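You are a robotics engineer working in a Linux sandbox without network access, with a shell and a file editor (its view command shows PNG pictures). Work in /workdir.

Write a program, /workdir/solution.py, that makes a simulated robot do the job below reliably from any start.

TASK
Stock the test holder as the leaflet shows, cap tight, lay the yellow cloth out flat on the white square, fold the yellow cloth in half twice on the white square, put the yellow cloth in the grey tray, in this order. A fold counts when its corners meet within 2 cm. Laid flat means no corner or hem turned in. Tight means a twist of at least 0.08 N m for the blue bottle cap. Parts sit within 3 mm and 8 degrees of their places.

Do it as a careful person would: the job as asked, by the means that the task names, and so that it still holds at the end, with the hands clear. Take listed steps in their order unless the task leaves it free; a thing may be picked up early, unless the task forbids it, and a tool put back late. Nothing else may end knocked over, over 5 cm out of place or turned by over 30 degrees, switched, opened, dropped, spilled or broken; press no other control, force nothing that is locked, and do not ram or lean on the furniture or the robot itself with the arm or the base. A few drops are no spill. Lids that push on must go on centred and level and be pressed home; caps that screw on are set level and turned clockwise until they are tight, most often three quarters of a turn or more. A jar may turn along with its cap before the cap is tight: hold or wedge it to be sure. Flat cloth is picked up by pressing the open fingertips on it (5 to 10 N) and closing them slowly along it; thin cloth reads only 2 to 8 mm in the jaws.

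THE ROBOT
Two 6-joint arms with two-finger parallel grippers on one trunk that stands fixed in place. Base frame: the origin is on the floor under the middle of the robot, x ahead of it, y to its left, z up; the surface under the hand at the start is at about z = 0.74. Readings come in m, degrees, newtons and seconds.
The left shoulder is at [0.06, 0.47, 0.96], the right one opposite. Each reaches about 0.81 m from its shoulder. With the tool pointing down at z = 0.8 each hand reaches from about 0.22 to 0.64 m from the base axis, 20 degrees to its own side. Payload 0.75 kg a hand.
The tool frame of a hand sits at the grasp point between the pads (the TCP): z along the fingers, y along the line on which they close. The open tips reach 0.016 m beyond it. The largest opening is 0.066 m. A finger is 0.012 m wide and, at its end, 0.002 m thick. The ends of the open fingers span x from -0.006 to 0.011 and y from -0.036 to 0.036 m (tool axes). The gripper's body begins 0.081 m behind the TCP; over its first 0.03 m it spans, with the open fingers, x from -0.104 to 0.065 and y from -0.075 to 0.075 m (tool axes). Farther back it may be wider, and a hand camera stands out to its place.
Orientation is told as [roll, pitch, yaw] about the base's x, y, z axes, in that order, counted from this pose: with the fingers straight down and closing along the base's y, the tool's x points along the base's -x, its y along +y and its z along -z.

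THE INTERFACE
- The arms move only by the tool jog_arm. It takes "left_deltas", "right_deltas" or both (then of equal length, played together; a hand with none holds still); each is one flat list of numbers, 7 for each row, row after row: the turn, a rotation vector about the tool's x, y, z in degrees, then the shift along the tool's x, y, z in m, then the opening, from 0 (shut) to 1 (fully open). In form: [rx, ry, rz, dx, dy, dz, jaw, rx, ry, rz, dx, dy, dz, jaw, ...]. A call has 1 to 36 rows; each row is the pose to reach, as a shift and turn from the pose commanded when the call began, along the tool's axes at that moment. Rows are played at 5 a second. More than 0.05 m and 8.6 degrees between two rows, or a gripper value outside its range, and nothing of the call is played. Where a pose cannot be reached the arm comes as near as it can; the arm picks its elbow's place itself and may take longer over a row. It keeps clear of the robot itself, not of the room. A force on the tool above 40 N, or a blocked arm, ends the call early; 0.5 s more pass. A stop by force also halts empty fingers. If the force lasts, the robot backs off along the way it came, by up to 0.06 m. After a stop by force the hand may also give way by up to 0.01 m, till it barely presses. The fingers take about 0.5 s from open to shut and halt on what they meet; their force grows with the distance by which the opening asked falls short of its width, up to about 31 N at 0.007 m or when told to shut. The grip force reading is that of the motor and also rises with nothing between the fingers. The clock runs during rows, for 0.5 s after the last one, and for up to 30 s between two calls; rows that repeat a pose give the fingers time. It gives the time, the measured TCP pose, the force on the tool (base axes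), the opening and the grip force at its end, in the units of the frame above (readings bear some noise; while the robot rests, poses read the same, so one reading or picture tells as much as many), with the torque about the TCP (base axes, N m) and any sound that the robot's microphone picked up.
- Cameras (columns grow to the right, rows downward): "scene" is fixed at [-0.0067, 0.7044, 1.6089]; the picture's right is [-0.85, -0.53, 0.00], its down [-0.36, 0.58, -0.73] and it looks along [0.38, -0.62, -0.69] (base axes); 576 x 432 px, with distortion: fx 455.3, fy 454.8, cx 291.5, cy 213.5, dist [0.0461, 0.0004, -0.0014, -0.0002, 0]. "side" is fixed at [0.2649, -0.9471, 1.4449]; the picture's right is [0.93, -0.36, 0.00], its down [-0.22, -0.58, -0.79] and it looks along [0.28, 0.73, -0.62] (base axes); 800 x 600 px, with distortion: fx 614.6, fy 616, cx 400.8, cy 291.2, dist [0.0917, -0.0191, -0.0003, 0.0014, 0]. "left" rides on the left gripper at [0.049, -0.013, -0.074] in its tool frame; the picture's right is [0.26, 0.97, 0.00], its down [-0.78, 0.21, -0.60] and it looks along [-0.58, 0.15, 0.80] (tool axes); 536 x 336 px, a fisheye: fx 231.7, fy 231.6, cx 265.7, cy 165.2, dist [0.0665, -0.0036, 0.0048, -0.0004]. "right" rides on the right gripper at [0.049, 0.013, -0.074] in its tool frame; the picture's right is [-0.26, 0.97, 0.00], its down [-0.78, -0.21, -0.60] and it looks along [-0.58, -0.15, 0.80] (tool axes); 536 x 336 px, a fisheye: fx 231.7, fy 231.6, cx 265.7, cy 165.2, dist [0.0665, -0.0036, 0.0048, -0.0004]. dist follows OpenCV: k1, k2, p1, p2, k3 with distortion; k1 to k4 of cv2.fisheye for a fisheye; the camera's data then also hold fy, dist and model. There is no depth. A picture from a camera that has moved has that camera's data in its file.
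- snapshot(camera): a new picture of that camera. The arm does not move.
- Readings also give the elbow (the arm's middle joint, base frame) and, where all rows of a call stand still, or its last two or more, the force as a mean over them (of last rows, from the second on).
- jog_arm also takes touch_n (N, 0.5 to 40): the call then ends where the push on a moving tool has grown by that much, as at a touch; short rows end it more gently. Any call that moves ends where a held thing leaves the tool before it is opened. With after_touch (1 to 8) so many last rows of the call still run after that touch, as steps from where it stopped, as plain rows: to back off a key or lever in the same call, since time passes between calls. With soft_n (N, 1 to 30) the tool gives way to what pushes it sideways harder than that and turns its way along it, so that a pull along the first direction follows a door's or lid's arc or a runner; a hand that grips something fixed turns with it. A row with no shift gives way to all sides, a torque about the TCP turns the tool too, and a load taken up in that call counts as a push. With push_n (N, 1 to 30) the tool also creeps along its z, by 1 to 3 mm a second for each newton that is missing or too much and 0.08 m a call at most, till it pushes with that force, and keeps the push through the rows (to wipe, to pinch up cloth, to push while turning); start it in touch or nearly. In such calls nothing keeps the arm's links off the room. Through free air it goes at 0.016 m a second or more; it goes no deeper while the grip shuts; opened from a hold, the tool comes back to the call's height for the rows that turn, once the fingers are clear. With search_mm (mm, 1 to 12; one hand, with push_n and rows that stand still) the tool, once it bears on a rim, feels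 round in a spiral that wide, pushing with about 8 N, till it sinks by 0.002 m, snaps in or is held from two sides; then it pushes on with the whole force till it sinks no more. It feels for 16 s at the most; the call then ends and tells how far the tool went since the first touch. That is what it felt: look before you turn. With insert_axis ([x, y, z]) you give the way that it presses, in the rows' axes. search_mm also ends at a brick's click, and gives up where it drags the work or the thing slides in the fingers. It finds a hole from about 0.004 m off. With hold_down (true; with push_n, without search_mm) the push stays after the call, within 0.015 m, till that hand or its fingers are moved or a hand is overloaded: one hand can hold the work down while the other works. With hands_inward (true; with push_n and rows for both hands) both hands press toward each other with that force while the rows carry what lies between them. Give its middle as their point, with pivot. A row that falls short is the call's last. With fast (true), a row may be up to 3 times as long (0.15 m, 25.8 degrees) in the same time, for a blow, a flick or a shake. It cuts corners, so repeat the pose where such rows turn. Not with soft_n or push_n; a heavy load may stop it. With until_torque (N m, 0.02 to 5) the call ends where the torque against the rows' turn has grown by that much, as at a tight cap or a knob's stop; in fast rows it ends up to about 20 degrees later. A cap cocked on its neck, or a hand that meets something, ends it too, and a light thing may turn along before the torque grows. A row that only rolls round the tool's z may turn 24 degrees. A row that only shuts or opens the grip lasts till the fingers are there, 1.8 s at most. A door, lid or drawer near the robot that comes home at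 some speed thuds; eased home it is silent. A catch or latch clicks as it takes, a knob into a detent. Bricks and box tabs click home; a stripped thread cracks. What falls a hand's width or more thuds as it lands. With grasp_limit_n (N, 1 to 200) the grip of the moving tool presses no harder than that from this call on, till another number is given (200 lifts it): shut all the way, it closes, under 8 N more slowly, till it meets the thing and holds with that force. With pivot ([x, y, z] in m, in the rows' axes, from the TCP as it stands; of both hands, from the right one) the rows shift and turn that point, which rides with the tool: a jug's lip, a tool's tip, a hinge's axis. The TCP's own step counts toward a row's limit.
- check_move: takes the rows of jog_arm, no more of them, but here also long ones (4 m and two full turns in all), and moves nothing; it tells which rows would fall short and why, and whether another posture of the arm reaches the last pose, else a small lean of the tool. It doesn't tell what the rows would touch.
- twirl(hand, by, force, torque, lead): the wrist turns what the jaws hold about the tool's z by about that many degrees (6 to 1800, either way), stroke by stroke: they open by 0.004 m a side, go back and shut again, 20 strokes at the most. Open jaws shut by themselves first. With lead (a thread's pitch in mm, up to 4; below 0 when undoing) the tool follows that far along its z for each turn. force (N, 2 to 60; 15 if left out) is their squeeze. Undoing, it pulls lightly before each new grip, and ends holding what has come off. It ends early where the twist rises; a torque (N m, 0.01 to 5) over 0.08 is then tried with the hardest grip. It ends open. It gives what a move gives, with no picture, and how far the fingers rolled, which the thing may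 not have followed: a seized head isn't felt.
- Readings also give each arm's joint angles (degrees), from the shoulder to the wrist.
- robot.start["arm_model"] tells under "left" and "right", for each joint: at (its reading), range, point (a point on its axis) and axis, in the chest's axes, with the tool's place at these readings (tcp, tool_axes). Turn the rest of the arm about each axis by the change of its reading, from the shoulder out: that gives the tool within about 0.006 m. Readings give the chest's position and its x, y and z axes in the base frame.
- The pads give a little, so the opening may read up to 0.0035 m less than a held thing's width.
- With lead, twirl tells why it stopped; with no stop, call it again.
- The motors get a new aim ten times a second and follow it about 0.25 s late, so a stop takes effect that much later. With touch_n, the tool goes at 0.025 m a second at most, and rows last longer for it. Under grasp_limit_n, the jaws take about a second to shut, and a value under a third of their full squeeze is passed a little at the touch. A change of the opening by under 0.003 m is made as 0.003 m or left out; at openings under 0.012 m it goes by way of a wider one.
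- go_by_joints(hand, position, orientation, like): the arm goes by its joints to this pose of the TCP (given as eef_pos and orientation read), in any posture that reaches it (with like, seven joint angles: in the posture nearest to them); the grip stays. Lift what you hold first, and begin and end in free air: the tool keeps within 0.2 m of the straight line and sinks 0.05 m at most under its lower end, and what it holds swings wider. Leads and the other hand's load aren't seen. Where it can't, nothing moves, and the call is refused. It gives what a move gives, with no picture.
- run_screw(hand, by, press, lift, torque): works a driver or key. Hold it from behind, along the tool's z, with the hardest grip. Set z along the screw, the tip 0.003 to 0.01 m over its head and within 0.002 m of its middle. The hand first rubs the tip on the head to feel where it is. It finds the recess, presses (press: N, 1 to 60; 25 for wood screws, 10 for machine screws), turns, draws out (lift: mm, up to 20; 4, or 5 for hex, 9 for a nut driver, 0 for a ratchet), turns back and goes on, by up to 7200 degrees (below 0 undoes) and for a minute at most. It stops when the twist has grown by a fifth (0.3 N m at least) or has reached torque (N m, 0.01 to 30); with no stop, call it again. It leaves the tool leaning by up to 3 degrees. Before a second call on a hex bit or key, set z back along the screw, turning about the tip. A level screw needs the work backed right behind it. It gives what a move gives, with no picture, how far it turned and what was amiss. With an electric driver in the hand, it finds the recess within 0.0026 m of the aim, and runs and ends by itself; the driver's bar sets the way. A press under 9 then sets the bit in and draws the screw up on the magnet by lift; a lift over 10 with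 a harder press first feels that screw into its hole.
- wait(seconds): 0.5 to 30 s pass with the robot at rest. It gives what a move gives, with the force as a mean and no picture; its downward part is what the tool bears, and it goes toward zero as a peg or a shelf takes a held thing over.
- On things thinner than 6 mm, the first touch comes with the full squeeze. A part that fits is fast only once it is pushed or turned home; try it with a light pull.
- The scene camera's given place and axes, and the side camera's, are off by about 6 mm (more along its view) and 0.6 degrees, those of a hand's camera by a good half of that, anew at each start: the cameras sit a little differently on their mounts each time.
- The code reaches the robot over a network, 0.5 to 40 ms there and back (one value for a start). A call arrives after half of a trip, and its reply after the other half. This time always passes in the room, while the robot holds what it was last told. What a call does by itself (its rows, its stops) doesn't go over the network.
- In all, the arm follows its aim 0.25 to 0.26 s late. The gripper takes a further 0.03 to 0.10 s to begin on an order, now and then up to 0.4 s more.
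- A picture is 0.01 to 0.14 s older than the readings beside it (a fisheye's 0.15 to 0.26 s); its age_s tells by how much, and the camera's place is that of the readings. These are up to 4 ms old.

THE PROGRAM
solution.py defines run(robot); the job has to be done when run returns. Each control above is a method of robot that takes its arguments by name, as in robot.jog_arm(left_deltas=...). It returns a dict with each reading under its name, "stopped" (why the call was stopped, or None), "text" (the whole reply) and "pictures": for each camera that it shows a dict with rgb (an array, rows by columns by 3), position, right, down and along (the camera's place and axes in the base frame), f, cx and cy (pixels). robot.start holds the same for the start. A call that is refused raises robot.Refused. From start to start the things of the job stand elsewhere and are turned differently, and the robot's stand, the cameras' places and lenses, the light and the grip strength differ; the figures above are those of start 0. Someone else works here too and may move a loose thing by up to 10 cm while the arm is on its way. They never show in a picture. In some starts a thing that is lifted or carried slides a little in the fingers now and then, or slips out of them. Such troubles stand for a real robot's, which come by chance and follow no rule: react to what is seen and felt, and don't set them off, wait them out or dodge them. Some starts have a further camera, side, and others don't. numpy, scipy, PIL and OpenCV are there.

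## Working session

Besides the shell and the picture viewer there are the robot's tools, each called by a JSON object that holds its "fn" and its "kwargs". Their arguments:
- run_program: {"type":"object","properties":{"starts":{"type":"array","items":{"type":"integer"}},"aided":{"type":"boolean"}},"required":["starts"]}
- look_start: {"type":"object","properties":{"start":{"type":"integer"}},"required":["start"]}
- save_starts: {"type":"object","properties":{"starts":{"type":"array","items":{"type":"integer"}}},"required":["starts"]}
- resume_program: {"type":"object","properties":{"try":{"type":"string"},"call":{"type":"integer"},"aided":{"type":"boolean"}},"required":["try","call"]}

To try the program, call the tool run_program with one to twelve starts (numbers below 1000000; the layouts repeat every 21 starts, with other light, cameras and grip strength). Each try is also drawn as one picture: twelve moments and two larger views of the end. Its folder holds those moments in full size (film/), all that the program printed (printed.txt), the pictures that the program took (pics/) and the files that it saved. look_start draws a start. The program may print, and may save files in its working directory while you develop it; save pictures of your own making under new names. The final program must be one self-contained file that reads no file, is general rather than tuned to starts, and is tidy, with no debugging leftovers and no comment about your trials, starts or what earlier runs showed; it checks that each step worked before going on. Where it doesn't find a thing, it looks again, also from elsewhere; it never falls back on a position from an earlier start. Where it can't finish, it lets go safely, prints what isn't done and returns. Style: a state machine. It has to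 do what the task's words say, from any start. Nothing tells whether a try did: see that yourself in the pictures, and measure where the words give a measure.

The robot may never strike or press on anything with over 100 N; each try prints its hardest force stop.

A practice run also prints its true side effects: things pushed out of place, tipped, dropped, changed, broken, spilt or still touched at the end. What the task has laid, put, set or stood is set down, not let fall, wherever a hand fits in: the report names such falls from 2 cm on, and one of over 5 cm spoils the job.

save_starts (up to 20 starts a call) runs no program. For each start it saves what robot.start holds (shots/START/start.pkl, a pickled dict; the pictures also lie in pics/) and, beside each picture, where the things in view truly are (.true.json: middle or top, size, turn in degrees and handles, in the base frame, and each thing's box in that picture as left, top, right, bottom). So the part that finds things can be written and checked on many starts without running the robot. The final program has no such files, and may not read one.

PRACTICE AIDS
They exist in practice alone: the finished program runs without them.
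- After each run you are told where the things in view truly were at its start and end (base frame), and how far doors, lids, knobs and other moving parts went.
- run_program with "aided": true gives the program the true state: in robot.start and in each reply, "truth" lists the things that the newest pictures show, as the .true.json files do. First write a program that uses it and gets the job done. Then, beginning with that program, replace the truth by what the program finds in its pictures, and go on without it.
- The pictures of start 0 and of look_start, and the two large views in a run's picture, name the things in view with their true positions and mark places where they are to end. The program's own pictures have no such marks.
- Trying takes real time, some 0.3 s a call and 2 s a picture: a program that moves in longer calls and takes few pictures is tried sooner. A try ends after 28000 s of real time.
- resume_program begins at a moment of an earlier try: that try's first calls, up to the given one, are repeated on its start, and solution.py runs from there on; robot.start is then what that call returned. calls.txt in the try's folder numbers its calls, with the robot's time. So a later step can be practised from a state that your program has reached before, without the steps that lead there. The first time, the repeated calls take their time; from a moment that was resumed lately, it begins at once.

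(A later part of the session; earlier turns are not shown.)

{"fn": "run_program", "kwargs": {"starts": [3,21,26], "aided": true}}

```text
start 3: the program ran to its end; ended at 223 s after 188 calls; force stops 0; side effects: none; picture: runs/012_start3/film.png
truly, at the start (base frame, m): cleaner bottle middle [0.45, -0.081, 0.776], turned -176.0 degrees; black loupe middle [0.512, -0.114, 0.755], turned 139.0 degrees; orange brush middle [0.586, -0.102, 0.745], turned 160.0 degrees; green test cell middle [0.583, -0.276, 0.765], turned -158.0 degrees; green test cell middle [0.673, -0.412, 0.765], turned 40.0 degrees; green test cell middle [0.497, -0.253, 0.765], turned -17.0 degrees; blue bottle cap middle [0.584, -0.194, 0.747], turned -2.0 degrees; yellow cloth middle [0.344, -0.179, 0.759], its own corners [[0.311, -0.104, 0.741], [0.269, -0.196, 0.741], [0.311, -0.248, 0.742], [0.42, -0.181, 0.741]], 27% lying open; white square top [0.435, 0.09, 0.74], turned -90.0 degrees; grey tray top [0.382, -0.415, 0.743], turned -89.0 degrees; grey tray middle [0.382, -0.415, 0.751], turned -89.0 degrees; green safe speaker middle [0.347, -0.586, 0.756], turned -90.0 degrees; silver power switch middle [0.305, -0.586, 0.757], turned -90.0 degrees; green safe speaker middle [0.347, -0.622, 0.756], turned -90.0 degrees; silver power switch middle [0.305, -0.622, 0.757], turned -90.0 degrees; green safe speaker middle [0.347, -0.658, 0.756], turned -90.0 degrees
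truly, at the end (base frame, m): cleaner bottle middle [0.531, -0.393, 0.782], turned 154.0 degrees; black loupe middle [0.537, -0.441, 0.761], turned 60.0 degrees; orange brush middle [0.501, -0.441, 0.794], turned -84.0 degrees; green test cell middle [0.541, -0.491, 0.771], turned -177.0 degrees; green test cell middle [0.51, -0.475, 0.771], turned -112.0 degrees; green test cell middle [0.509, -0.509, 0.771], turned -106.0 degrees; blue bottle cap middle [0.584, -0.194, 0.747], turned -2.0 degrees; yellow cloth middle [0.344, -0.179, 0.759], its own corners [[0.311, -0.104, 0.741], [0.269, -0.196, 0.741], [0.311, -0.248, 0.742], [0.42, -0.181, 0.741]], 27% lying open; white square top [0.435, 0.09, 0.74], turned -90.0 degrees; grey tray top [0.382, -0.415, 0.743], turned -89.0 degrees; grey tray middle [0.382, -0.415, 0.751], turned -89.0 degrees; green safe speaker middle [0.347, -0.586, 0.756], turned -90.0 degrees; green safe speaker middle [0.347, -0.622, 0.756], turned -90.0 degrees; silver power switch middle [0.305, -0.586, 0.757], turned -90.0 degrees; green safe speaker middle [0.347, -0.658, 0.756], turned -90.0 degrees; white parts board middle [0.325, -0.64, 0.747], turned -90.0 degrees

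start 21: the program ran to its end; ended at 260 s after 213 calls; force stops 0; side effects: none; picture: runs/012_start21/film.png
truly, at the start (base frame, m): cleaner bottle middle [0.593, -0.317, 0.776], turned -40.0 degrees; black loupe middle [0.453, -0.145, 0.755], turned -119.0 degrees; orange brush middle [0.541, -0.136, 0.745], turned 144.0 degrees; green test cell middle [0.695, -0.495, 0.765], turned -111.0 degrees; green test cell middle [0.622, -0.463, 0.765], turned 171.0 degrees; green test cell middle [0.623, -0.372, 0.765], turned 175.0 degrees; blue bottle cap middle [0.637, -0.125, 0.747], turned -19.0 degrees; yellow cloth middle [0.479, -0.274, 0.762], its own corners [[0.45, -0.192, 0.741], [0.409, -0.285, 0.741], [0.429, -0.374, 0.742], [0.56, -0.272, 0.741]], 30% lying open; white square top [0.485, 0.04, 0.74], turned -90.0 degrees; grey tray top [0.406, -0.491, 0.743], turned -81.0 degrees; grey tray middle [0.406, -0.491, 0.751], turned -81.0 degrees; silver power switch middle [0.355, -0.636, 0.757], turned -90.0 degrees; green safe speaker middle [0.397, -0.636, 0.756], turned -90.0 degrees; silver power switch middle [0.355, -0.672, 0.757], turned -90.0 degrees; green safe speaker middle [0.397, -0.672, 0.756], turned -90.0 degrees; white parts board middle [0.375, -0.69, 0.747], turned -90.0 degrees
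truly, at the end (base frame, m): cleaner bottle middle [0.582, -0.443, 0.782], turned -50.0 degrees; black loupe middle [0.587, -0.49, 0.761], turned 148.0 degrees; orange brush middle [0.551, -0.491, 0.794], turned -85.0 degrees; green test cell middle [0.591, -0.541, 0.771], turned 132.0 degrees; green test cell middle [0.559, -0.525, 0.771], turned 111.0 degrees; green test cell middle [0.559, -0.559, 0.771], turned 105.0 degrees; blue bottle cap middle [0.637, -0.125, 0.747], turned -19.0 degrees; yellow cloth middle [0.479, -0.274, 0.762], its own corners [[0.45, -0.192, 0.741], [0.409, -0.285, 0.741], [0.429, -0.374, 0.742], [0.56, -0.272, 0.741]], 30% lying open; white square top [0.485, 0.04, 0.74], turned -90.0 degrees; grey tray top [0.406, -0.491, 0.743], turned -81.0 degrees; grey tray middle [0.406, -0.491, 0.751], turned -81.0 degrees; green safe speaker middle [0.397, -0.636, 0.756], turned -90.0 degrees; green safe speaker middle [0.397, -0.672, 0.756], turned -90.0 degrees; silver power switch middle [0.355, -0.636, 0.757], turned -90.0 degrees; green safe speaker middle [0.397, -0.708, 0.756], turned -90.0 degrees; white parts board middle [0.375, -0.69, 0.747], turned -90.0 degrees

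start 26: the program ran to its end; ended at 245 s after 195 calls; force stops 0; side effects: none; picture: runs/012_start26/film.png
truly, at the start (base frame, m): cleaner bottle middle [0.637, -0.376, 0.776], turned -72.0 degrees; black loupe middle [0.616, -0.499, 0.755], turned 135.0 degrees; orange brush middle [0.564, -0.127, 0.745], turned -179.0 degrees; green test cell middle [0.54, -0.357, 0.765], turned 7.0 degrees; green test cell middle [0.657, -0.323, 0.765], turned 22.0 degrees; green test cell middle [0.514, -0.209, 0.765], turned 102.0 degrees; blue bottle cap middle [0.66, -0.197, 0.747], turned -155.0 degrees; yellow cloth middle [0.39, -0.141, 0.76], its own corners [[0.358, -0.048, 0.741], [0.304, -0.153, 0.748], [0.351, -0.224, 0.741], [0.462, -0.125, 0.741]], 32% lying open; white square top [0.435, 0.09, 0.74], turned -90.0 degrees; grey tray top [0.355, -0.458, 0.743], turned -93.0 degrees; grey tray middle [0.355, -0.458, 0.751], turned -93.0 degrees; silver power switch middle [0.305, -0.586, 0.757], turned -90.0 degrees; green safe speaker middle [0.347, -0.586, 0.756], turned -90.0 degrees; silver power switch middle [0.305, -0.622, 0.757], turned -90.0 degrees; green safe speaker middle [0.347, -0.622, 0.756], turned -90.0 degrees; white parts board middle [0.325, -0.64, 0.747], turned -90.0 degrees
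truly, at the end (base frame, m): cleaner bottle middle [0.532, -0.393, 0.782], turned -62.0 degrees; black loupe middle [0.536, -0.44, 0.761], turned 115.0 degrees; orange brush middle [0.501, -0.441, 0.794], turned -81.0 degrees; green test cell middle [0.509, -0.474, 0.771], turned -133.0 degrees; green test cell middle [0.541, -0.492, 0.771], turned -128.0 degrees; green test cell middle [0.509, -0.509, 0.771], turned 14.0 degrees; blue bottle cap middle [0.66, -0.197, 0.747], turned -155.0 degrees; yellow cloth middle [0.39, -0.141, 0.76], its own corners [[0.358, -0.048, 0.741], [0.304, -0.153, 0.748], [0.351, -0.224, 0.741], [0.462, -0.125, 0.741]], 32% lying open; white square top [0.435, 0.09, 0.74], turned -90.0 degrees; grey tray top [0.355, -0.458, 0.743], turned -93.0 degrees; grey tray middle [0.355, -0.458, 0.751], turned -93.0 degrees; green safe speaker middle [0.347, -0.586, 0.756], turned -90.0 degrees; green safe speaker middle [0.347, -0.622, 0.756], turned -90.0 degrees; silver power switch middle [0.305, -0.586, 0.757], turned -90.0 degrees; green safe speaker middle [0.347, -0.658, 0.756], turned -90.0 degrees; white parts board middle [0.325, -0.64, 0.747], turned -90.0 degrees
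```

```bash
cd /workdir && cat runs/012_start*/out.txt | cut -c1-260 | grep -v '^  *[~^]'
```

```text
start 21 bench 0.744 [('cell', [0.693, -0.491, 0.769]), ('cell', [0.62, -0.368, 0.768]), ('bottle', [0.589, -0.313, 0.78]), ('cap', [0.632, -0.121, 0.751]), ('brush', [0.536, -0.132, 0.749]), ('loupe', [0.449, -0.142, 0.758]), ('cell', [0.619, -0.459, 0.769])]
bottle right direct lean [0, 0] cpu 0.1
   grip t 82.2 p [ 592.6 -311.6  795.1] F [2.  0.  3.8] open 0.0325 gf 31.9 
   held [ 3.247 -0.    49.853] [-0.001  0.    -1.   ]
   seen [ 3.027 -0.181 50.098] [ 0.     0.007 -1.   ] 0.84 true ([0.581, -0.448, 0.816], 0, -50.0, [0.78, 0.852]) [ 0.579 -0.443  0.82 ]
   holder [0.375 0.227 0.381] 0.83
   over [ 0.1 -0.3  4.3] aimed [0.2 0.2 1.9] 2.3
   in [-0.4 -0.2 -5. ] [-5.1 -0.7  1.7]
   home [  1.2  -0.1 -20.8] [ 1.1 -0.8  6. ] ([0.582, -0.443, 0.782], 0, -50.0, [0.746, 0.818])
   after ([0.582, -0.443, 0.782], 0, -50.0, [0.746, 0.818]) [ 0.578 -0.439  0.785]
loupe right direct lean [0, 0] cpu 0.2
   grip t 104.8 p [ 449.5 -141.1  774.5] F [1.7 2.  0.8] open 0.0248 gf 32.7 
   held [ 1.446  0.    31.126] [ 0.001  0.    -1.   ]
   seen [ 1.156 -0.21  31.322] [-0.014  0.    -1.   ] 0.51 true ([0.587, -0.495, 0.785], 4, 147.0, [0.769, 0.801]) [ 0.585 -0.491  0.791]
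   holder [ 0.67   0.052 -0.039] 0.58
   over [ 0.9 -0.1  5.3] aimed [-0.1  0.4  2.6] 2.9
   in [-0.8  0.9 -5. ] [-2.6 -1.6  2.6]
   home [-0.4  0.8 -9.1] [-4.2  0.5  7.8] ([0.587, -0.49, 0.762], 4, 148.0, [0.746, 0.778])
   after ([0.587, -0.49, 0.761], 0, 148.0, [0.746, 0.776]) [ 0.585 -0.487  0.765]
brush right [ 0.41  -0.14   0.749] lean [0, 0] cpu 0.6
   grip t 130.5 p [ 533.6 -136.7  759.4] F [0.7 0.3 3.6] open 0.0084 gf 33.0 
   held [-53.33    0.      9.762] [ 1.    -0.     0.004]
   seen [-53.712   0.113   9.939] [ 1.   -0.    0.01] 0.76 true ([0.414, -0.143, 0.758], 90, 44.0, [0.751, 0.764]) [ 0.41  -0.139  0.761]
   down [ 0.  0. -0.]
   after ([0.414, -0.143, 0.745], 90, 43.0, [0.739, 0.751]) [ 0.41  -0.14   0.749]
brush right direct lean [45, 45] cpu 0.2
   grip t 151.8 p [ 398.9 -127.5  762.3] F [-3.2 -6.3  2.6] open 0.0084 gf 32.8 
   held [-34.214   0.     53.513] [ 0.705 -0.    -0.709]
   seen [-32.644  -0.285  55.751] [ 0.69   0.004 -0.724] 0.78 true ([0.551, -0.494, 0.833], 1, -86.0, [0.785, 0.881]) [ 0.548 -0.49   0.838]
   holder [-0.522  1.29  -0.068] 0.63
   over [-0.4  1.6  3. ] aimed [-1.2  0.8  2.2] 2.9
   in [ 1.3 -0.1  0.3] [-0.3 -1.4  8.8]
   search [  2.   -2.4 -27.3] [ 0.05 -0.2   6.91] stopped in row 3 (right hand): it sank and bears again, or is held from two sides; the commanded pose is now the measured one ["right joints allow a turn about the tool's z of: [230.0, -110.0]", 'stopped in row
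   home [  3.4  -2.  -27.5] [-3.4  0.9  7.6] ([0.552, -0.492, 0.794], 1, -85.0, [0.746, 0.842])
   after ([0.551, -0.491, 0.794], 0, -85.0, [0.746, 0.842]) [ 0.548 -0.487  0.798]
cell right direct lean [0, 0] cpu 0.2
   grip t 190.4 p [ 621.9 -459.   788.9] F [-3.6 -0.4  2.2] open 0.0127 gf 29.2 
   held [ 2.464  0.    44.496] [ 0.001 -0.    -1.   ]
   seen [ 1.279  0.083 44.965] [ 0.011  0.002 -1.   ] 0.71 true ([0.559, -0.526, 0.804], 0, 110.0, [0.779, 0.83]) [ 0.558 -0.522  0.808]
   holder [ 0.208 -0.025  0.279] 0.32
   over [0.4 1.3 4.9] aimed [0.8 0.7 1.6] 2.9
   in [ 0.3 -0.1 -5.5] [ 1.2 -0.7  2.3]
   home [  0.6  -0.2 -20.5] [ 0.  -0.6  5. ] ([0.559, -0.525, 0.771], 1, 111.0, [0.746, 0.797])
   after ([0.559, -0.525, 0.771], 0, 111.0, [0.746, 0.796]) [ 0.557 -0.521  0.774]
cell right direct lean [15, 15] cpu 0.4
   grip t 215.3 p [ 693.5 -491.4  789.1] F [-6.5  0.1  1.4] open 0.0127 gf 29.7 
   held [12.44   0.    43.227] [-0.263 -0.    -0.965]
   seen [12.375 -0.279 42.266] [-0.266  0.008 -0.964] 0.8 true ([0.591, -0.542, 0.804], 0, 130.0, [0.779, 0.829]) [ 0.589 -0.538  0.808]
   holder [ 0.591 -0.627 -0.098] 0.5
   over [0.5 0.3 4.8] aimed [0.2 0.1 4. ] 0.7
   in [-0.4  0.5 -5.6] [-0.3 -0.3  1.6]
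   home [  0.2   0.2 -19.2] [-2.4 -0.1  6.3] ([0.591, -0.541, 0.771], 1, 130.0, [0.746, 0.797])
   after ([0.591, -0.541, 0.771], 0, 132.0, [0.746, 0.796]) [ 0.589 -0.537  0.774]
cell right direct lean [0, 0] cpu 0.1
   grip t 244.7 p [ 621.4 -367.   785.9] F [-4.5 -1.2  1.6] open 0.0127 gf 30.0 
   held [ 0.76  -0.    42.675] [ 0.007  0.    -1.   ]
   seen [ 1.881 -0.198 43.326] [-0.024  0.006 -1.   ] 0.61 true ([0.557, -0.56, 0.806], 1, 105.0, [0.78, 0.831]) [ 0.555 -0.557  0.808]
   holder [-0.017 -0.582 -0.067] 0.32
   over [-0.1  0.5  5.2] aimed [-0.3 -0.6  4.9] 2.8
   in [ 0.2 -0.3 -4.3] [0.  0.  1.9]
   home [  0.5  -0.5 -20.7] [-0.1  0.5  4. ] ([0.559, -0.558, 0.771], 1, 105.0, [0.746, 0.797])
   after ([0.559, -0.559, 0.771], 0, 105.0, [0.746, 0.796]) [ 0.557 -0.555  0.774]
start 26 bench 0.7397 [('bottle', [0.639, -0.377, 0.776]), ('cell', [0.517, -0.21, 0.764]), ('cell', [0.659, -0.325, 0.763]), ('cap', [0.663, -0.198, 0.746]), ('cell', [0.542, -0.359, 0.764]), ('brush', [0.565, -0.128, 0.746]), ('loupe', [0.618, -0.501, 0.755]
bottle right direct lean [15, 15] cpu 0.3
   grip t 83.6 p [ 639.5 -376.5  790.3] F [ 0.7 -0.2  4.3] open 0.0325 gf 31.5 
   held [13.155  0.    47.385] [-0.259 -0.    -0.966]
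   seen [12.631  0.674 47.522] [-0.26   0.001 -0.966] 0.84 true ([0.529, -0.395, 0.814], 1, -62.0, [0.778, 0.85]) [ 0.531 -0.395  0.814]
   holder [ 0.368  0.65  -0.117] 0.75
   over [-1.1 -0.2  4.6] aimed [ 0.5 -1.1  3.5] 3.0
   in [-0.1 -0.3 -4.8] [ 2.  -0.9  1.8]
   home [  0.8  -0.1 -20. ] [-0.6 -0.1  8.3] ([0.531, -0.393, 0.782], 0, -62.0, [0.746, 0.818])
   after ([0.532, -0.393, 0.782], 0, -62.0, [0.746, 0.818]) [ 0.533 -0.394  0.78 ]
loupe right direct lean [0, 0] cpu 0.2
   grip t 104.6 p [ 619.  -500.6  774.2] F [-2.9 -0.5  2. ] open 0.0245 gf 33.4 
   held [ 0.904  0.    33.702] [ 0.006  0.    -1.   ]
   seen [ 2.223  0.418 34.594] [-0.063 -0.007 -0.998] 0.65 true ([0.536, -0.441, 0.786], 0, 115.0, [0.771, 0.801]) [ 0.539 -0.442  0.785]
   holder [ 0.127  0.238 -0.233] 0.62
   over [ 0.2 -0.5  4.4] aimed [-0.1 -1.   4.9] 3.0
   in [-0.4 -0.4 -4.7] [ 0.5 -0.3  2. ]
   home [ -0.   -0.3 -10.7] [-1.5 -0.9  8. ] ([0.536, -0.44, 0.762], 4, 115.0, [0.746, 0.778])
   after ([0.536, -0.44, 0.761], 0, 115.0, [0.746, 0.776]) [ 0.539 -0.442  0.76 ]
brush right direct lean [35, 55] cpu 0.2
   grip t 134.4 p [ 565.1 -139.7  758.2] F [-0.9 -1.1  2.6] open 0.0084 gf 32.6 
   held [-42.061  -0.     44.551] [ 0.821  0.    -0.572]
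   seen [-41.315   0.354  45.743] [ 0.815  0.007 -0.58 ] 0.8 true ([0.501, -0.443, 0.835], 0, -75.0, [0.787, 0.883]) [ 0.501 -0.443  0.834]
   holder [-0.705  0.736 -0.26 ] 0.81
   over [-0.7 -0.3  4.9] aimed [-0.1  0.6  4.2] 3.0
   in [ 0.8  0.2 -4. ] [-2.1 -1.   3.4]
   home [  0.7   0.5 -27.8] [-6.5 -2.1  7.6] ([0.502, -0.441, 0.794], 0, -76.0, [0.746, 0.842])
   after ([0.501, -0.441, 0.794], 0, -81.0, [0.746, 0.842]) [ 0.503 -0.442  0.793]
cell right direct lean [0, 0] cpu 0.1
   grip t 162.0 p [ 542.9 -354.6  785.2] F [-2.2 -1.   3.1] open 0.0127 gf 29.6 
   held [ 3.577  0.    45.626] [-0.006 -0.    -1.   ]
   seen [ 3.135  0.563 46.952] [-0.018 -0.002 -1.   ] 0.75 true ([0.508, -0.475, 0.804], 0, -133.0, [0.779, 0.83]) [ 0.511 -0.477  0.802]
   holder [-0.576  0.196  0.098] 0.39
   over [-0.5 -1.2  4.8] aimed [-0.1  0.4  3. ] 2.9
   in [ 0.8 -0.2 -4.3] [0.7 0.3 3.6]
   home [  1.1  -0.1 -20.8] [ 0.5 -0.8  4.7] ([0.509, -0.474, 0.771], 1, -133.0, [0.746, 0.797])
   after ([0.509, -0.474, 0.771], 0, -133.0, [0.746, 0.796]) [ 0.511 -0.476  0.77 ]
cell right direct lean [15, 15] cpu 0.2
   grip t 197.7 p [ 653.8 -320.1  780.8] F [-4.6 -1.9  1.7] open 0.0127 gf 30.9 
   held [-5.924  0.    41.772] [ 0.259 -0.    -0.966]
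   seen [-6.042  0.334 42.762] [ 0.251  0.006 -0.968] 0.7 true ([0.541, -0.491, 0.805], 0, -129.0, [0.779, 0.83]) [ 0.543 -0.491  0.802]
   holder [ 0.267  0.082 -0.49 ] 0.53
   over [-0.6  1.1  2.5] aimed [-0.3 -0.5  1.9] 3.0
   in [-0.  -0.1 -4.7] [-0.1  0.9  1.6]
   home [  0.2  -0.  -20.8] [-0.1  0.6  4.2] ([0.541, -0.492, 0.771], 1, -128.0, [0.746, 0.797])
   after ([0.541, -0.492, 0.771], 0, -128.0, [0.746, 0.796]) [ 0.543 -0.492  0.77 ]
cell right direct lean [0, 0] cpu 0.2
   grip t 230.4 p [ 517.8 -208.7  783. ] F [-3.7 -1.2  1.8] open 0.0127 gf 30.7 
   held [ 1.303 -0.    44.012] [ 0.005 -0.    -1.   ]
   seen [ 1.369  0.378 45.476] [ 0.006  0.002 -1.   ] 0.78 true ([0.508, -0.508, 0.804], 0, 14.0, [0.779, 0.829]) [ 0.51  -0.51   0.802]
   holder [-0.305 -0.349 -0.095] 0.36
   over [-0.8  0.8  4.9] aimed [-0.  -0.   4.5] 1.5
   in [ 0.4 -0.1 -5.6] [-0.4  0.1  1.8]
   home [  1.   -0.1 -21.1] [ 1.9 -0.1  7.4] ([0.509, -0.509, 0.771], 0, 14.0, [0.746, 0.796])
   after ([0.509, -0.509, 0.771], 0, 14.0, [0.746, 0.796]) [ 0.511 -0.51   0.77 ]
start 3 bench 0.7377 [('cap', [0.582, -0.198, 0.744]), ('cell', [0.671, -0.416, 0.761]), ('cell', [0.581, -0.28, 0.761]), ('cell', [0.496, -0.256, 0.762]), ('loupe', [0.511, -0.117, 0.752]), ('brush', [0.586, -0.105, 0.742]), ('bottle', [0.45, -0.084, 0.774])]
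bottle right direct lean [0, 0] cpu 0.1
   grip t 82.2 p [451.5 -82.4 787. ] F [-0.1 -0.4  4.2] open 0.0326 gf 33.1 
   held [ 2.593  0.    48.277] [ 0.002  0.    -1.   ]
   seen [ 3.307  0.244 47.715] [-0.008 -0.002 -1.   ] 0.79 true ([0.531, -0.396, 0.818], 0, 154.0, [0.782, 0.854]) [ 0.529 -0.399  0.815]
   holder [-0.46   0.483  0.12 ] 0.83
   over [ 0.2 -0.2  5.4] aimed [ 0.2 -0.2  5.4] 0.0
   in [-0.4 -0.1 -4.7] [-0.4 -0.5  2.5]
   home [  0.2   0.3 -20.4] [ 1.3 -0.8  7. ] ([0.531, -0.393, 0.782], 1, 154.0, [0.746, 0.818])
   after ([0.531, -0.393, 0.782], 0, 154.0, [0.746, 0.818]) [ 0.529 -0.397  0.777]
loupe right direct lean [0, 0] cpu 0.2
   grip t 102.2 p [ 513.3 -115.8  770.8] F [4.6 3.5 3. ] open 0.0248 gf 33.2 
   held [ 3.344  0.    33.213] [-0.001 -0.    -1.   ]
   seen [ 2.746  0.459 33.292] [ 0.005 -0.001 -1.   ] 0.46 true ([0.539, -0.446, 0.787], 1, 59.0, [0.772, 0.802]) [ 0.536 -0.45   0.783]
   holder [-0.262  0.31   0.   ] 0.68
   over [ 0.1 -1.6  3.9] aimed [-0.5 -0.3  3. ] 2.8
   in [-0.7  0.2 -4.8] [-0.2  0.1  2.2]
   home [ -0.1   0.2 -11.7] [-1.3 -1.3  7.6] ([0.537, -0.441, 0.761], 0, 60.0, [0.746, 0.776])
   after ([0.537, -0.441, 0.761], 0, 60.0, [0.746, 0.776]) [ 0.535 -0.445  0.757]
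brush right direct lean [35, 55] cpu 0.2
   grip t 131.4 p [ 581.1 -116.9  756.7] F [-1.5 -0.5  1.7] open 0.0087 gf 20.7 
   held [-40.836   0.     46.454] [ 0.82   0.    -0.573]
   seen [-40.962  -0.5    47.095] [ 0.816  0.011 -0.577] 0.84 true ([0.499, -0.441, 0.833], 1, -84.0, [0.785, 0.882]) [ 0.498 -0.446  0.83 ]
   holder [-0.295  0.228  0.033] 0.8
   over [-1.2  0.1  3.9] aimed [-0.2 -0.2  4.3] 2.9
   in [ 1.3  0.1 -2.1] [-5.3 -3.2  6.2]
   home [  1.5  -0.2 -27.9] [-8.2 -3.7  8.9] ([0.501, -0.44, 0.794], 0, -84.0, [0.746, 0.842])
   after ([0.501, -0.441, 0.794], 0, -84.0, [0.746, 0.842]) [ 0.498 -0.445  0.79 ]
cell right direct lean [30, 30] cpu 0.4
   grip t 156.9 p [ 665.9 -408.5  779.2] F [-6.7 -1.9  1.8] open 0.0126 gf 29.4 
   held [-14.297   0.     41.438] [ 0.5   -0.    -0.866]
   seen [-12.37   -0.533  44.33 ] [ 0.44   0.    -0.898] 0.67 true ([0.508, -0.476, 0.804], 1, -111.0, [0.779, 0.83]) [ 0.503 -0.48   0.798]
   holder [-0.479 -0.39   0.082] 0.62
   over [ 0.7 -1.7  4.9] aimed [-2.1 -0.4  5.7] 2.9
   in [-1.2 -0.  -3. ] [ 1.3 -0.2  5. ]
   home [ -2.6   0.6 -21.1] [ 1.2 -1.   5. ] ([0.508, -0.475, 0.772], 4, -112.0, [0.746, 0.797])
   after ([0.51, -0.475, 0.771], 0, -112.0, [0.746, 0.796]) [ 0.506 -0.479  0.767]
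cell right direct lean [0, 0] cpu 0.2
   grip t 183.9 p [ 582.9 -278.7  781.3] F [-0.8 -0.   2.5] open 0.0127 gf 29.9 
   held [ 2.628 -0.    44.567] [ 0.001  0.    -1.   ]
   seen [ 2.495 -0.091 45.906] [-0.015  0.007 -1.   ] 0.62 true ([0.541, -0.496, 0.807], 1, -177.0, [0.782, 0.832]) [ 0.539 -0.5    0.801]
   holder [-0.665  0.303  0.083] 0.59
   over [ 0.6 -1.3  7.2] aimed [0.2 0.3 4.2] 2.9
   in [ 0.5  0.5 -4.7] [ 1.7 -0.7  2.9]
   home [  0.8   0.5 -21.4] [0.8 0.  3.7] ([0.54, -0.491, 0.771], 1, -177.0, [0.746, 0.797])
   after ([0.541, -0.491, 0.771], 0, -177.0, [0.746, 0.796]) [ 0.538 -0.495  0.767]
cell right direct lean [0, 0] cpu 0.2
   grip t 207.6 p [ 497.7 -254.7  782.5] F [0.5 0.6 1.5] open 0.0126 gf 29.0 
   held [ 2.645  0.    45.391] [ 0.  0. -1.]
   seen [ 2.749 -0.078 46.782] [-0.026  0.006 -1.   ] 0.58 true ([0.506, -0.51, 0.804], 1, -107.0, [0.778, 0.829]) [ 0.504 -0.515  0.798]
   holder [-0.38  -0.2   -0.113] 0.34
   over [-0.6  0.7  4.8] aimed [ 1.4 -0.   2.8] 2.9
   in [ 0.9  0.  -5.1] [ 0.2 -0.8  1.6]
   home [  0.7   0.3 -20.9] [ 1.5 -0.9  2.5] ([0.509, -0.508, 0.772], 2, -106.0, [0.746, 0.797])
   after ([0.509, -0.509, 0.771], 0, -106.0, [0.746, 0.796]) [ 0.506 -0.513  0.767]
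```

```bash
cd /workdir && ls && wc -l src/*.py exp/*.py tools/*.py && cat src/a_geometry.py src/b_arm.py
```

```text
cal
exp
lib.py
pics
runs
shots
solution.py
src
start0
tools
view
  160 src/a_geometry.py
  263 src/b_arm.py
  237 src/c_views.py
  194 src/d_shapes.py
  269 src/e_scene.py
  155 src/f_room.py
  161 src/g_parts.py
   47 exp/e1.py
   13 exp/e2.py
   29 exp/e3.py
   23 exp/rec.py
   30 exp/ses.py
    8 tools/build.py
   19 tools/cl.py
   37 tools/dev.py
   41 tools/fitkin.py
   33 tools/geo.py
   31 tools/kin.py
   14 tools/mont.py
   14 tools/plot.py
   84 tools/sfm.py
 1862 total
import functools
import itertools

import cv2
import numpy as np
from scipy import ndimage, optimize, sparse

cv2.setNumThreads(1)

HANDS = ("left", "right")
UP = np.array([0.0, 0.0, 1.0])
TOOL_DOWN = np.diag([-1.0, 1.0, -1.0])


class Failed(Exception):
    """A step that did not work out."""


class Moved(Failed):
    """Something is not where it was last seen."""


# ---------------------------------------------------------------- geometry

def norm(v):
    return np.linalg.norm(v, axis=-1)


def unit(v):
    v = np.asarray(v, float)
    return v / (norm(v)[..., None] + 1e-12)


def skew(v):
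    x, y, z = np.moveaxis(np.asarray(v, float), -1, 0)
    o = np.zeros_like(x)
    return np.stack([np.stack([o, -z, y], -1), np.stack([z, o, -x], -1), np.stack([-y, x, o], -1)], -2)


def rotation(vector):
    return cv2.Rodrigues(np.asarray(vector, float).reshape(3, 1))[0]


def turn_of(R):
    """The rotation vector of a rotation matrix."""
    v = np.array([R[2, 1] - R[1, 2], R[0, 2] - R[2, 0], R[1, 0] - R[0, 1]]) / 2
    s, c = norm(v), (np.trace(R) - 1) / 2
    if c < -0.99:
        return cv2.Rodrigues(R)[0].ravel()
    return v * (np.arctan2(s, c) / s if s > 1e-12 else 1.0)


def about(axis, degrees):
    return rotation(np.eye(3)["xyz".index(axis)] * np.radians(degrees))


def nearest_rotation(M):
    u, _, vt = np.linalg.svd(M)
    return u @ vt


def tool_axes(heading, lean=0.0, roll=0.0):
    """Fingers down, leaning out by `lean` toward `heading`, rolled about themselves (degrees)."""
    return about("z", heading) @ about("y", -lean) @ about("z", roll) @ TOOL_DOWN


def from_angles(angles):
    return about("z", angles[2]) @ about("y", angles[1]) @ about("x", angles[0]) @ TOOL_DOWN


def to_angles(R):
    M = R @ TOOL_DOWN
    return np.degrees([np.arctan2(M[2, 1], M[2, 2]), -np.arcsin(np.clip(M[2, 0], -1, 1)), np.arctan2(M[1, 0], M[0, 0])])


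def heading_of(v):
    return float(np.degrees(np.arctan2(v[1], v[0])))


def toward(heading):
    return np.array([np.cos(np.radians(heading)), np.sin(np.radians(heading)), 0.0])


def wrap(degrees):
    return (degrees + 180) % 360 - 180


def angle_between(a, b):
    return float(np.degrees(np.arccos(np.clip(unit(a) @ unit(b), -1, 1))))


def at_height(xy, z):
    xy = np.asarray(xy, float)[..., :2]
    return np.concatenate([xy, np.broadcast_to(z, xy.shape[:-1])[..., None]], -1)


def ramp(value, low, high):
    """0 at `low`, 1 at `high`, straight in between."""
    return np.clip((value - low) / (high - low), 0, 1)


def frame_around(axis):
    """Three axes, as columns, of which the third is the given one."""
    side = unit(np.cross(UP, axis)) if abs(axis[2]) < 0.9 else unit(np.cross(axis, [1.0, 0.0, 0.0]))
    return np.stack([side, np.cross(axis, side), axis], 1)


def circle(count):
    angles = np.arange(count) * 2 * np.pi / count
    return np.stack([np.cos(angles), np.sin(angles), 0 * angles], 1)


def sample(image, uv):
    """Bilinear values of an image at pixel positions of any shape."""
    flat = np.nan_to_num(np.asarray(uv, np.float32).reshape(-1, 2), nan=-9.0)
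    count = len(flat)
    grid = np.resize(flat, (count // 1000 + 1, 1000, 2)) if count else np.zeros((1, 1, 2), np.float32)
    values = cv2.remap(image, grid, None, cv2.INTER_LINEAR, borderMode=cv2.BORDER_CONSTANT, borderValue=0)
    return values.reshape((-1,) + image.shape[2:])[:count].reshape(np.shape(uv)[:-1] + image.shape[2:])


class Lens:
    """Maps between directions in a camera's own axes and its pixels."""

    def __init__(self, picture):
        self.focal = np.array([picture["f"], picture.get("fy", picture["f"])])
        self.centre = np.array([picture["cx"], picture["cy"]])
        self.k = np.r_[picture.get("dist", []), np.zeros(5)][:5]
        self.fisheye = picture.get("model") == "fisheye"

    def distort(self, xy):
        k, (x, y) = self.k, np.moveaxis(xy, -1, 0)
        r2 = np.minimum(x * x + y * y, 2.0)
        s = 1 + r2 * (k[0] + r2 * (k[1] + r2 * k[4]))
        return np.stack([x * s + 2 * k[2] * x * y + k[3] * (r2 + 2 * x * x),
                         y * s + k[2] * (r2 + 2 * y * y) + 2 * k[3] * x * y], -1)

    def spread(self, angle):
        k, a2 = self.k, np.minimum(angle * angle, 2.5)
        return angle * (1 + a2 * (k[0] + a2 * (k[1] + a2 * (k[2] + a2 * k[3]))))

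    def pixels(self, X):
        if self.fisheye:
            r = np.hypot(X[..., 0], X[..., 1]) + 1e-12
            xy = X[..., :2] * (self.spread(np.arctan2(r, X[..., 2])) / r)[..., None]
        else:
            xy = self.distort(X[..., :2] / np.maximum(X[..., 2:], 1e-3))
        return xy * self.focal + self.centre

    def directions(self, uv):
        xy = (np.asarray(uv, float) - self.centre) / self.focal
        if self.fisheye:
            r, angles = norm(xy) + 1e-12, np.linspace(0, 1.6, 800)
            angle = np.interp(r, self.spread(angles), angles)
            return np.concatenate([xy * (np.sin(angle) / r)[..., None], np.cos(angle)[..., None]], -1)
        ideal = xy.copy()
        for _ in range(8):
            ideal += xy - self.distort(ideal)
        return unit(at_height(ideal, 1.0))


# ---------------------------------------------------------------- arms

# A finger at some places along the tool's z: its span in x, and its inner and outer face beyond the opening.
FINGER = 0.001 * np.array([[-80, -24, 24, 7.0, 26.0], [-52, -28, 29, 6.5, 26.0], [-36, -21, 20, 5.0, 23.5],
                           [10, -2.5, 9, 0.5, 4.0], [16, -0.5, 8, 0.0, 2.0]]).T


def finger_distance(X, opening):
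    """Roughly how far points, in tool axes, lie from the fingers."""
    x, y, z = X[..., 0], np.abs(X[..., 1]) - opening / 2, X[..., 2]
    low, high, inner, outer = (np.interp(z, FINGER[0], column) for column in FINGER[1:])
    return np.maximum.reduce([low - x, x - high, inner - y, y - outer, z - FINGER[0, -1]])


def hand_points(opening):
    """Points all over a hand, in tool axes, and the room that each should keep."""
    fingers = [[x, side * (y + opening / 2), z] for z in (0.016, 0.01, 0.002, -0.008, -0.02, -0.036, -0.052, -0.07)
               for low, high, *faces in [[np.interp(z, FINGER[0], column) for column in FINGER[1:]]]
               for x in np.linspace(low, high, 4) for y in faces for side in (-1, 1)]
    blocks = [((-25, 25), range(-75, 76, 25), (-78, -103)), ((40, 65), (-25, 0, 25), (-70, -97)),
              ((-108, -85, -60), (-28, 0, 28), (-98, -140)), ((-38, 0, 38), (-38, 0, 38), (-140, -200))]
    body = 0.001 * np.array([point for block in blocks for point in itertools.product(*block)])
    return np.vstack([fingers, body]), np.r_[np.zeros(len(fingers)), np.full(len(body), 0.008)]


class Chain:
    """The kinematics of one arm, as its motors tell them."""

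    USED = [0, 1, 3, 4, 5, 6]
    MASSES = np.array([0.79, 0.32, 0.41, 0.12, 0.6])

    def __init__(self, model, chest, chest_axes):
        self.zero = np.radians(np.array(model["at"])[self.USED])
        self.limits = np.radians(np.array(model["range"])[self.USED])
        self.points = np.array(model["point"])[self.USED] @ chest_axes + chest
        self.axes = unit(np.array(model["axis"])[self.USED] @ chest_axes)
        self.tcp = np.array(model["tcp"]) @ chest_axes + chest
        self.tool = nearest_rotation((np.array(model["tool_axes"]) @ chest_axes).T)
        self.shoulder = self.points[1]

    def frames(self, q):
        R, t, axes, points = np.eye(3), np.zeros(3), np.empty((6, 3)), np.empty((6, 3))
        for j in range(6):
            axes[j], points[j] = R @ self.axes[j], R @ self.points[j] + t
            R = R @ rotation(self.axes[j] * (q[j] - self.zero[j]))
            t = points[j] - R @ self.points[j]
        return R @ self.tcp + t, R @ self.tool, axes, points

    def pose(self, q):
        return self.frames(q)[:2]

    def jacobian(self, q, point=None):
        p, _, axes, points = self.frames(q)
        return np.vstack([np.cross(axes, (p if point is None else point) - points).T, axes.T])

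    def posture(self, p, R):
        """Joint angles with the elbow up and the wrist bent down that come near a pose."""
        wrist = p - R[:, 2] * norm(self.tcp - self.points[4])
        span = wrist - self.shoulder
        upper, fore = self.points[2] - self.shoulder, self.points[4] - self.points[2]
        a, b, c = norm(upper), norm(fore), norm(span)
        if not abs(a - b) + 0.1 < c < a + b - 0.002:
            return None
        out = unit(at_height(upper + fore, 0.0))
        slope = lambda v: np.arctan2(v[2], v @ out)
        upper_slope = np.arcsin(span[2] / c) + np.arccos((a * a + c * c - b * b) / (2 * a * c))
        fore_slope = np.arcsin(span[2] / c) - np.arccos((b * b + c * c - a * a) / (2 * b * c))
        q = self.zero.copy()
        q[0] += np.radians(wrap(heading_of(span) - heading_of(out))) * np.sign(self.axes[0, 2])
        q[1] += slope(upper) - upper_slope
        q[2] += slope(fore) - fore_slope - (slope(upper) - upper_slope)
        q[3:] = 0.0
        _, straight, axes, _ = self.frames(q)
        forward, across = straight[:, 2], axes[4]
        bend = np.cross(forward, R[:, 2])
        q[4] = np.arctan2(norm(bend), forward @ R[:, 2])
        q[3] = np.arctan2(np.cross(across, bend) @ axes[3], across @ bend)
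        _, unrolled, axes, _ = self.frames(q)
        q[5] = np.arctan2(np.cross(unrolled[:, 0], R[:, 0]) @ axes[5], unrolled[:, 0] @ R[:, 0])
        return q

    def weight_torque(self, q):
        _, R, axes, points = self.frames(q)
        middles = np.vstack([(points[1:5] + points[2:6]) / 2, points[5] + R @ [-0.015, 0.0, 0.01]])
        return np.array([axes[j] @ np.cross(middles[j - 1:] - points[j], -9.81 * UP).T @ self.MASSES[j - 1:]
                         for j in (1, 2)])


class Arm:
    """One arm. Poses are true poses: the calibrated joint offsets, sag and friction are allowed for."""

    STEP, STEP_DEGREES = 0.04, 7.5
    MAX_OPENING = 0.066

    def __init__(self, robot, hand):
        start = robot.start
        self.robot, self.hand = robot, hand
        self.chain = Chain(start["arm_model"][hand], np.array(start["chest position"]), np.array(start["chest axes"]))
        self.offsets, self.trim = np.zeros(6), np.zeros(6)
        self.jaw = 1.0
        self.read(start, astray=True)

    def read(self, reply, astray=False):
        """Take in a reply; `astray` tells that the call has left the commanded pose unknown."""
        self.reply = reply
        self.opening, self.squeeze = reply[self.hand + "_opening"], reply[self.hand + "_gripper_force"]
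        self.force = np.array(reply.get(self.hand + "_mean force", reply[self.hand + "_wrist_force"]))
        q = np.radians(np.array(reply[self.hand + "_joint angles"])[Chain.USED])
        p, R = self.chain.pose(q)
        weights = np.array([1, 1, 1, 0.15, 0.15, 0.15])
        J = self.chain.jacobian(q) * weights[:, None]
        miss = np.r_[reply[self.hand + "_eef_pos"] - p, turn_of(from_angles(reply[self.hand + "_orientation"]) @ R.T)] * weights
        self.q = q + np.linalg.solve(J.T @ J + 0.15 ** 2 * np.eye(6), J.T @ miss)
        if astray or reply.get("stopped"):
            self.command, self.astray = self.q - self.lag(self.q, 0), True

    @property
    def pose(self):
        return self.chain.pose(self.q + self.offsets)

    def joints_for(self, p, R, margin=3.0):
        """Motor angles for a true pose, or None where it is out of reach."""
        q = self.chain.posture(np.asarray(p, float), R)
        if q is None:
            return None
        q = q - self.offsets
        low, high = np.maximum(self.chain.limits[:, 0], np.radians([-180, -180, 11, -123, 7, -180])), self.chain.limits[:, 1]
        return q if min((q - low).min(), (high - q).min(), np.radians(123) - q[3]) > np.radians(margin) else None

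    def strain(self, q):
        """A cost for postures near the ends of the arm's range."""
        elbow, twist, bend, roll = np.abs(np.degrees(q[2:]))
        return ramp(elbow, 45, 14) + ramp(bend, 30, 10) + 0.4 * ramp(twist, 20, 120) + 0.3 * ramp(roll, 0, 180) ** 2

    def heading_to(self, point):
        return heading_of(np.asarray(point)[:2] - self.chain.shoulder[:2])

    def distance_to(self, point):
        return norm(np.asarray(point)[..., :2] - self.chain.shoulder[:2])

    def lag(self, q, direction):
        """How far the joints rest from their command after moving in a direction (-1 to 1 for each)."""
        shoulder, elbow = self.chain.weight_torque(q)
        sag = np.array([0.0, 0.171 * shoulder, 0.163 * elbow, 0.0, 0.03, 0.0])
        friction = np.array([0.26, 0.101 * abs(shoulder), 0.40, 0.10, 0.08, 0.32])
        return np.radians(sag - friction * direction) + self.trim

    def commands_for(self, path):
        """Joint commands that lead along a path of motor angles."""
        commands, before, middle = [], self.q, self.lag(self.q, 0)
        direction = np.clip((self.q - self.command - middle) / (self.lag(self.q, 1) - middle), -1, 1)
        for q in path:
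            direction = np.clip(direction + (q - before) / np.radians(0.06), -1, 1)
            commands.append(q - self.lag(q, direction))
            before = q
        return commands

    def swing(self, q):
        """Go by the joints, through free air; the commanded pose is known afterwards."""
        command = q - self.lag(q, np.clip((q - self.q) / np.radians(0.06), -1, 1))
        p, R = self.chain.pose(command)
        try:
            reply = self.robot.go_by_joints(hand=self.hand, position=p.tolist(), orientation=to_angles(R).tolist(),
                                            like=np.insert(np.degrees(command), 2, 0.0).tolist())
        except self.robot.Refused as refusal:
            raise Failed(f"the {self.hand} arm finds no way ({refusal})")
        self.command, self.astray = command, False
        self.read(reply)

    def rows_for(self, commands, jaws):
        p0, R0 = self.chain.pose(self.command)
        rows = []
        for command, jaw in zip(commands, jaws):
            p, R = self.chain.pose(command)
            rows += [*np.degrees(turn_of(R0.T @ R)), *(R0.T @ (p - p0)), jaw]
        return [float(v) for v in rows]

    def rows_needed(self, poses, step, start=None):
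        """How many rows each straight line through some poses takes."""
        poses = [start or self.pose] + list(poses)
        return [int(np.ceil(max(norm(p1 - p0) / step, np.degrees(norm(turn_of(R1 @ R0.T))) / self.STEP_DEGREES, 1e-6)))
                for (p0, R0), (p1, R1) in zip(poses, poses[1:])]

    def path_through(self, poses, counts=None, start=None):
        """Motor angles along straight lines through true poses, or None where one is out of reach."""
        path, (p0, R0) = [], start or self.pose
        for (p1, R1), count in zip(poses, self.rows_needed(poses, self.STEP, start) if counts is None else counts):
            turn = turn_of(R1 @ R0.T)
            for s in np.arange(1, count + 1) / count:
                path.append(self.joints_for(p0 + (p1 - p0) * s, rotation(turn * s) @ R0, margin=-2.0))
            p0, R0 = p1, R1
        if any(q is None for q in path) or np.abs(np.diff([path[0]] + path, axis=0)).max() > 0.6:
            return None
        return path

    def move(self, poses, **options):
        return move({self: poses}, **options)

    def shift(self, vector, **options):
        p, R = self.pose
        return self.move([(p + vector, R)], **options)

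    def aim(self, own, goal, within=0.0003):
        """Bring a point that rides with the tool over a goal, by the wrist alone, whose joints stick least."""
        for _ in range(4):
            p, R = self.pose
            miss = (goal - p - R @ own)[:2]
            if norm(miss) < within:
                break
            J = self.chain.jacobian(self.q + self.offsets, p + R @ own)[:2, 3:5]
            change = np.zeros(6)
            change[3:5] = np.linalg.solve(J.T @ J + 0.015 ** 2 * np.eye(2), J.T @ miss)
            slack = self.commands_for([self.q + change])[0] - self.command
            play({self: [self.command + np.where(change * slack > change ** 2, slack, change) * (change != 0)]})

    def grip(self, opening, rows=1, **options):
        """Set the fingers to an opening in metres, evenly over some rows."""
        jaws = np.linspace(self.jaw, np.clip(opening / self.MAX_OPENING, 0, 1), rows + 1)[1:]
        deltas = [v for jaw in jaws for v in [0.0] * 6 + [float(jaw)]]
        self.jaw = float(jaws[-1])
        self.read(self.robot.jog_arm(**{self.hand + "_deltas": deltas}, **options), astray="push_n" in options)

    def press(self, force, rows=3, **options):
        """Creep straight down until the tool pushes with a force."""
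        self.grip(self.jaw * self.MAX_OPENING, rows, push_n=force, **options)

    def pause(self, seconds=0.5):
        self.read(self.robot.wait(seconds=seconds))


def play(commands, opening=None, **options):
    """Run joint commands of one arm, or of both side by side; tells whether nothing stopped them."""
    arms = list(commands)
    given = np.array([[arm.command] + list(commands[arm]) for arm in arms]).swapaxes(0, 1)
    rows = []
    for before, after in zip(given, given[1:]):
        count = max(arm.rows_needed([arm.chain.pose(b)], 0.045, arm.chain.pose(a))[0] for arm, a, b in zip(arms, before, after))
        rows += [before + (after - before) * (k + 1) / count for k in range(count)]
    jaws = [np.linspace(arm.jaw, arm.jaw if opening is None else min(opening / arm.MAX_OPENING, 1), len(rows) + 1)[1:] for arm in arms]
    for k in range(0, len(rows), 36):
        part = np.array(rows[k:k + 36])
        reply = arms[0].robot.jog_arm(**{arm.hand + "_deltas": arm.rows_for(part[:, n], jaws[n][k:k + 36])
                                         for n, arm in enumerate(arms)}, **options)
        for n, arm in enumerate(arms):
            arm.command, arm.jaw = part[-1, n], float(jaws[n][k:k + 36][-1])
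            arm.read(reply, astray="push_n" in options)
        if reply["stopped"]:
            return False
    return True


def move(ways, step=Arm.STEP, rest=0, **options):
    """Lead one hand, or both side by side, along straight lines through true poses."""
    counts = np.max([arm.rows_needed(poses, step) for arm, poses in ways.items()], axis=0)
    commands = {}
    for arm, poses in ways.items():
        path = arm.path_through(poses, counts)
        if path is None:
            raise Failed(f"the {arm.hand} hand has no straight way to {np.round(poses[-1][0], 3)}")
        commands[arm] = arm.commands_for(path + path[-1:] * rest)
    return play(commands, **options)
```

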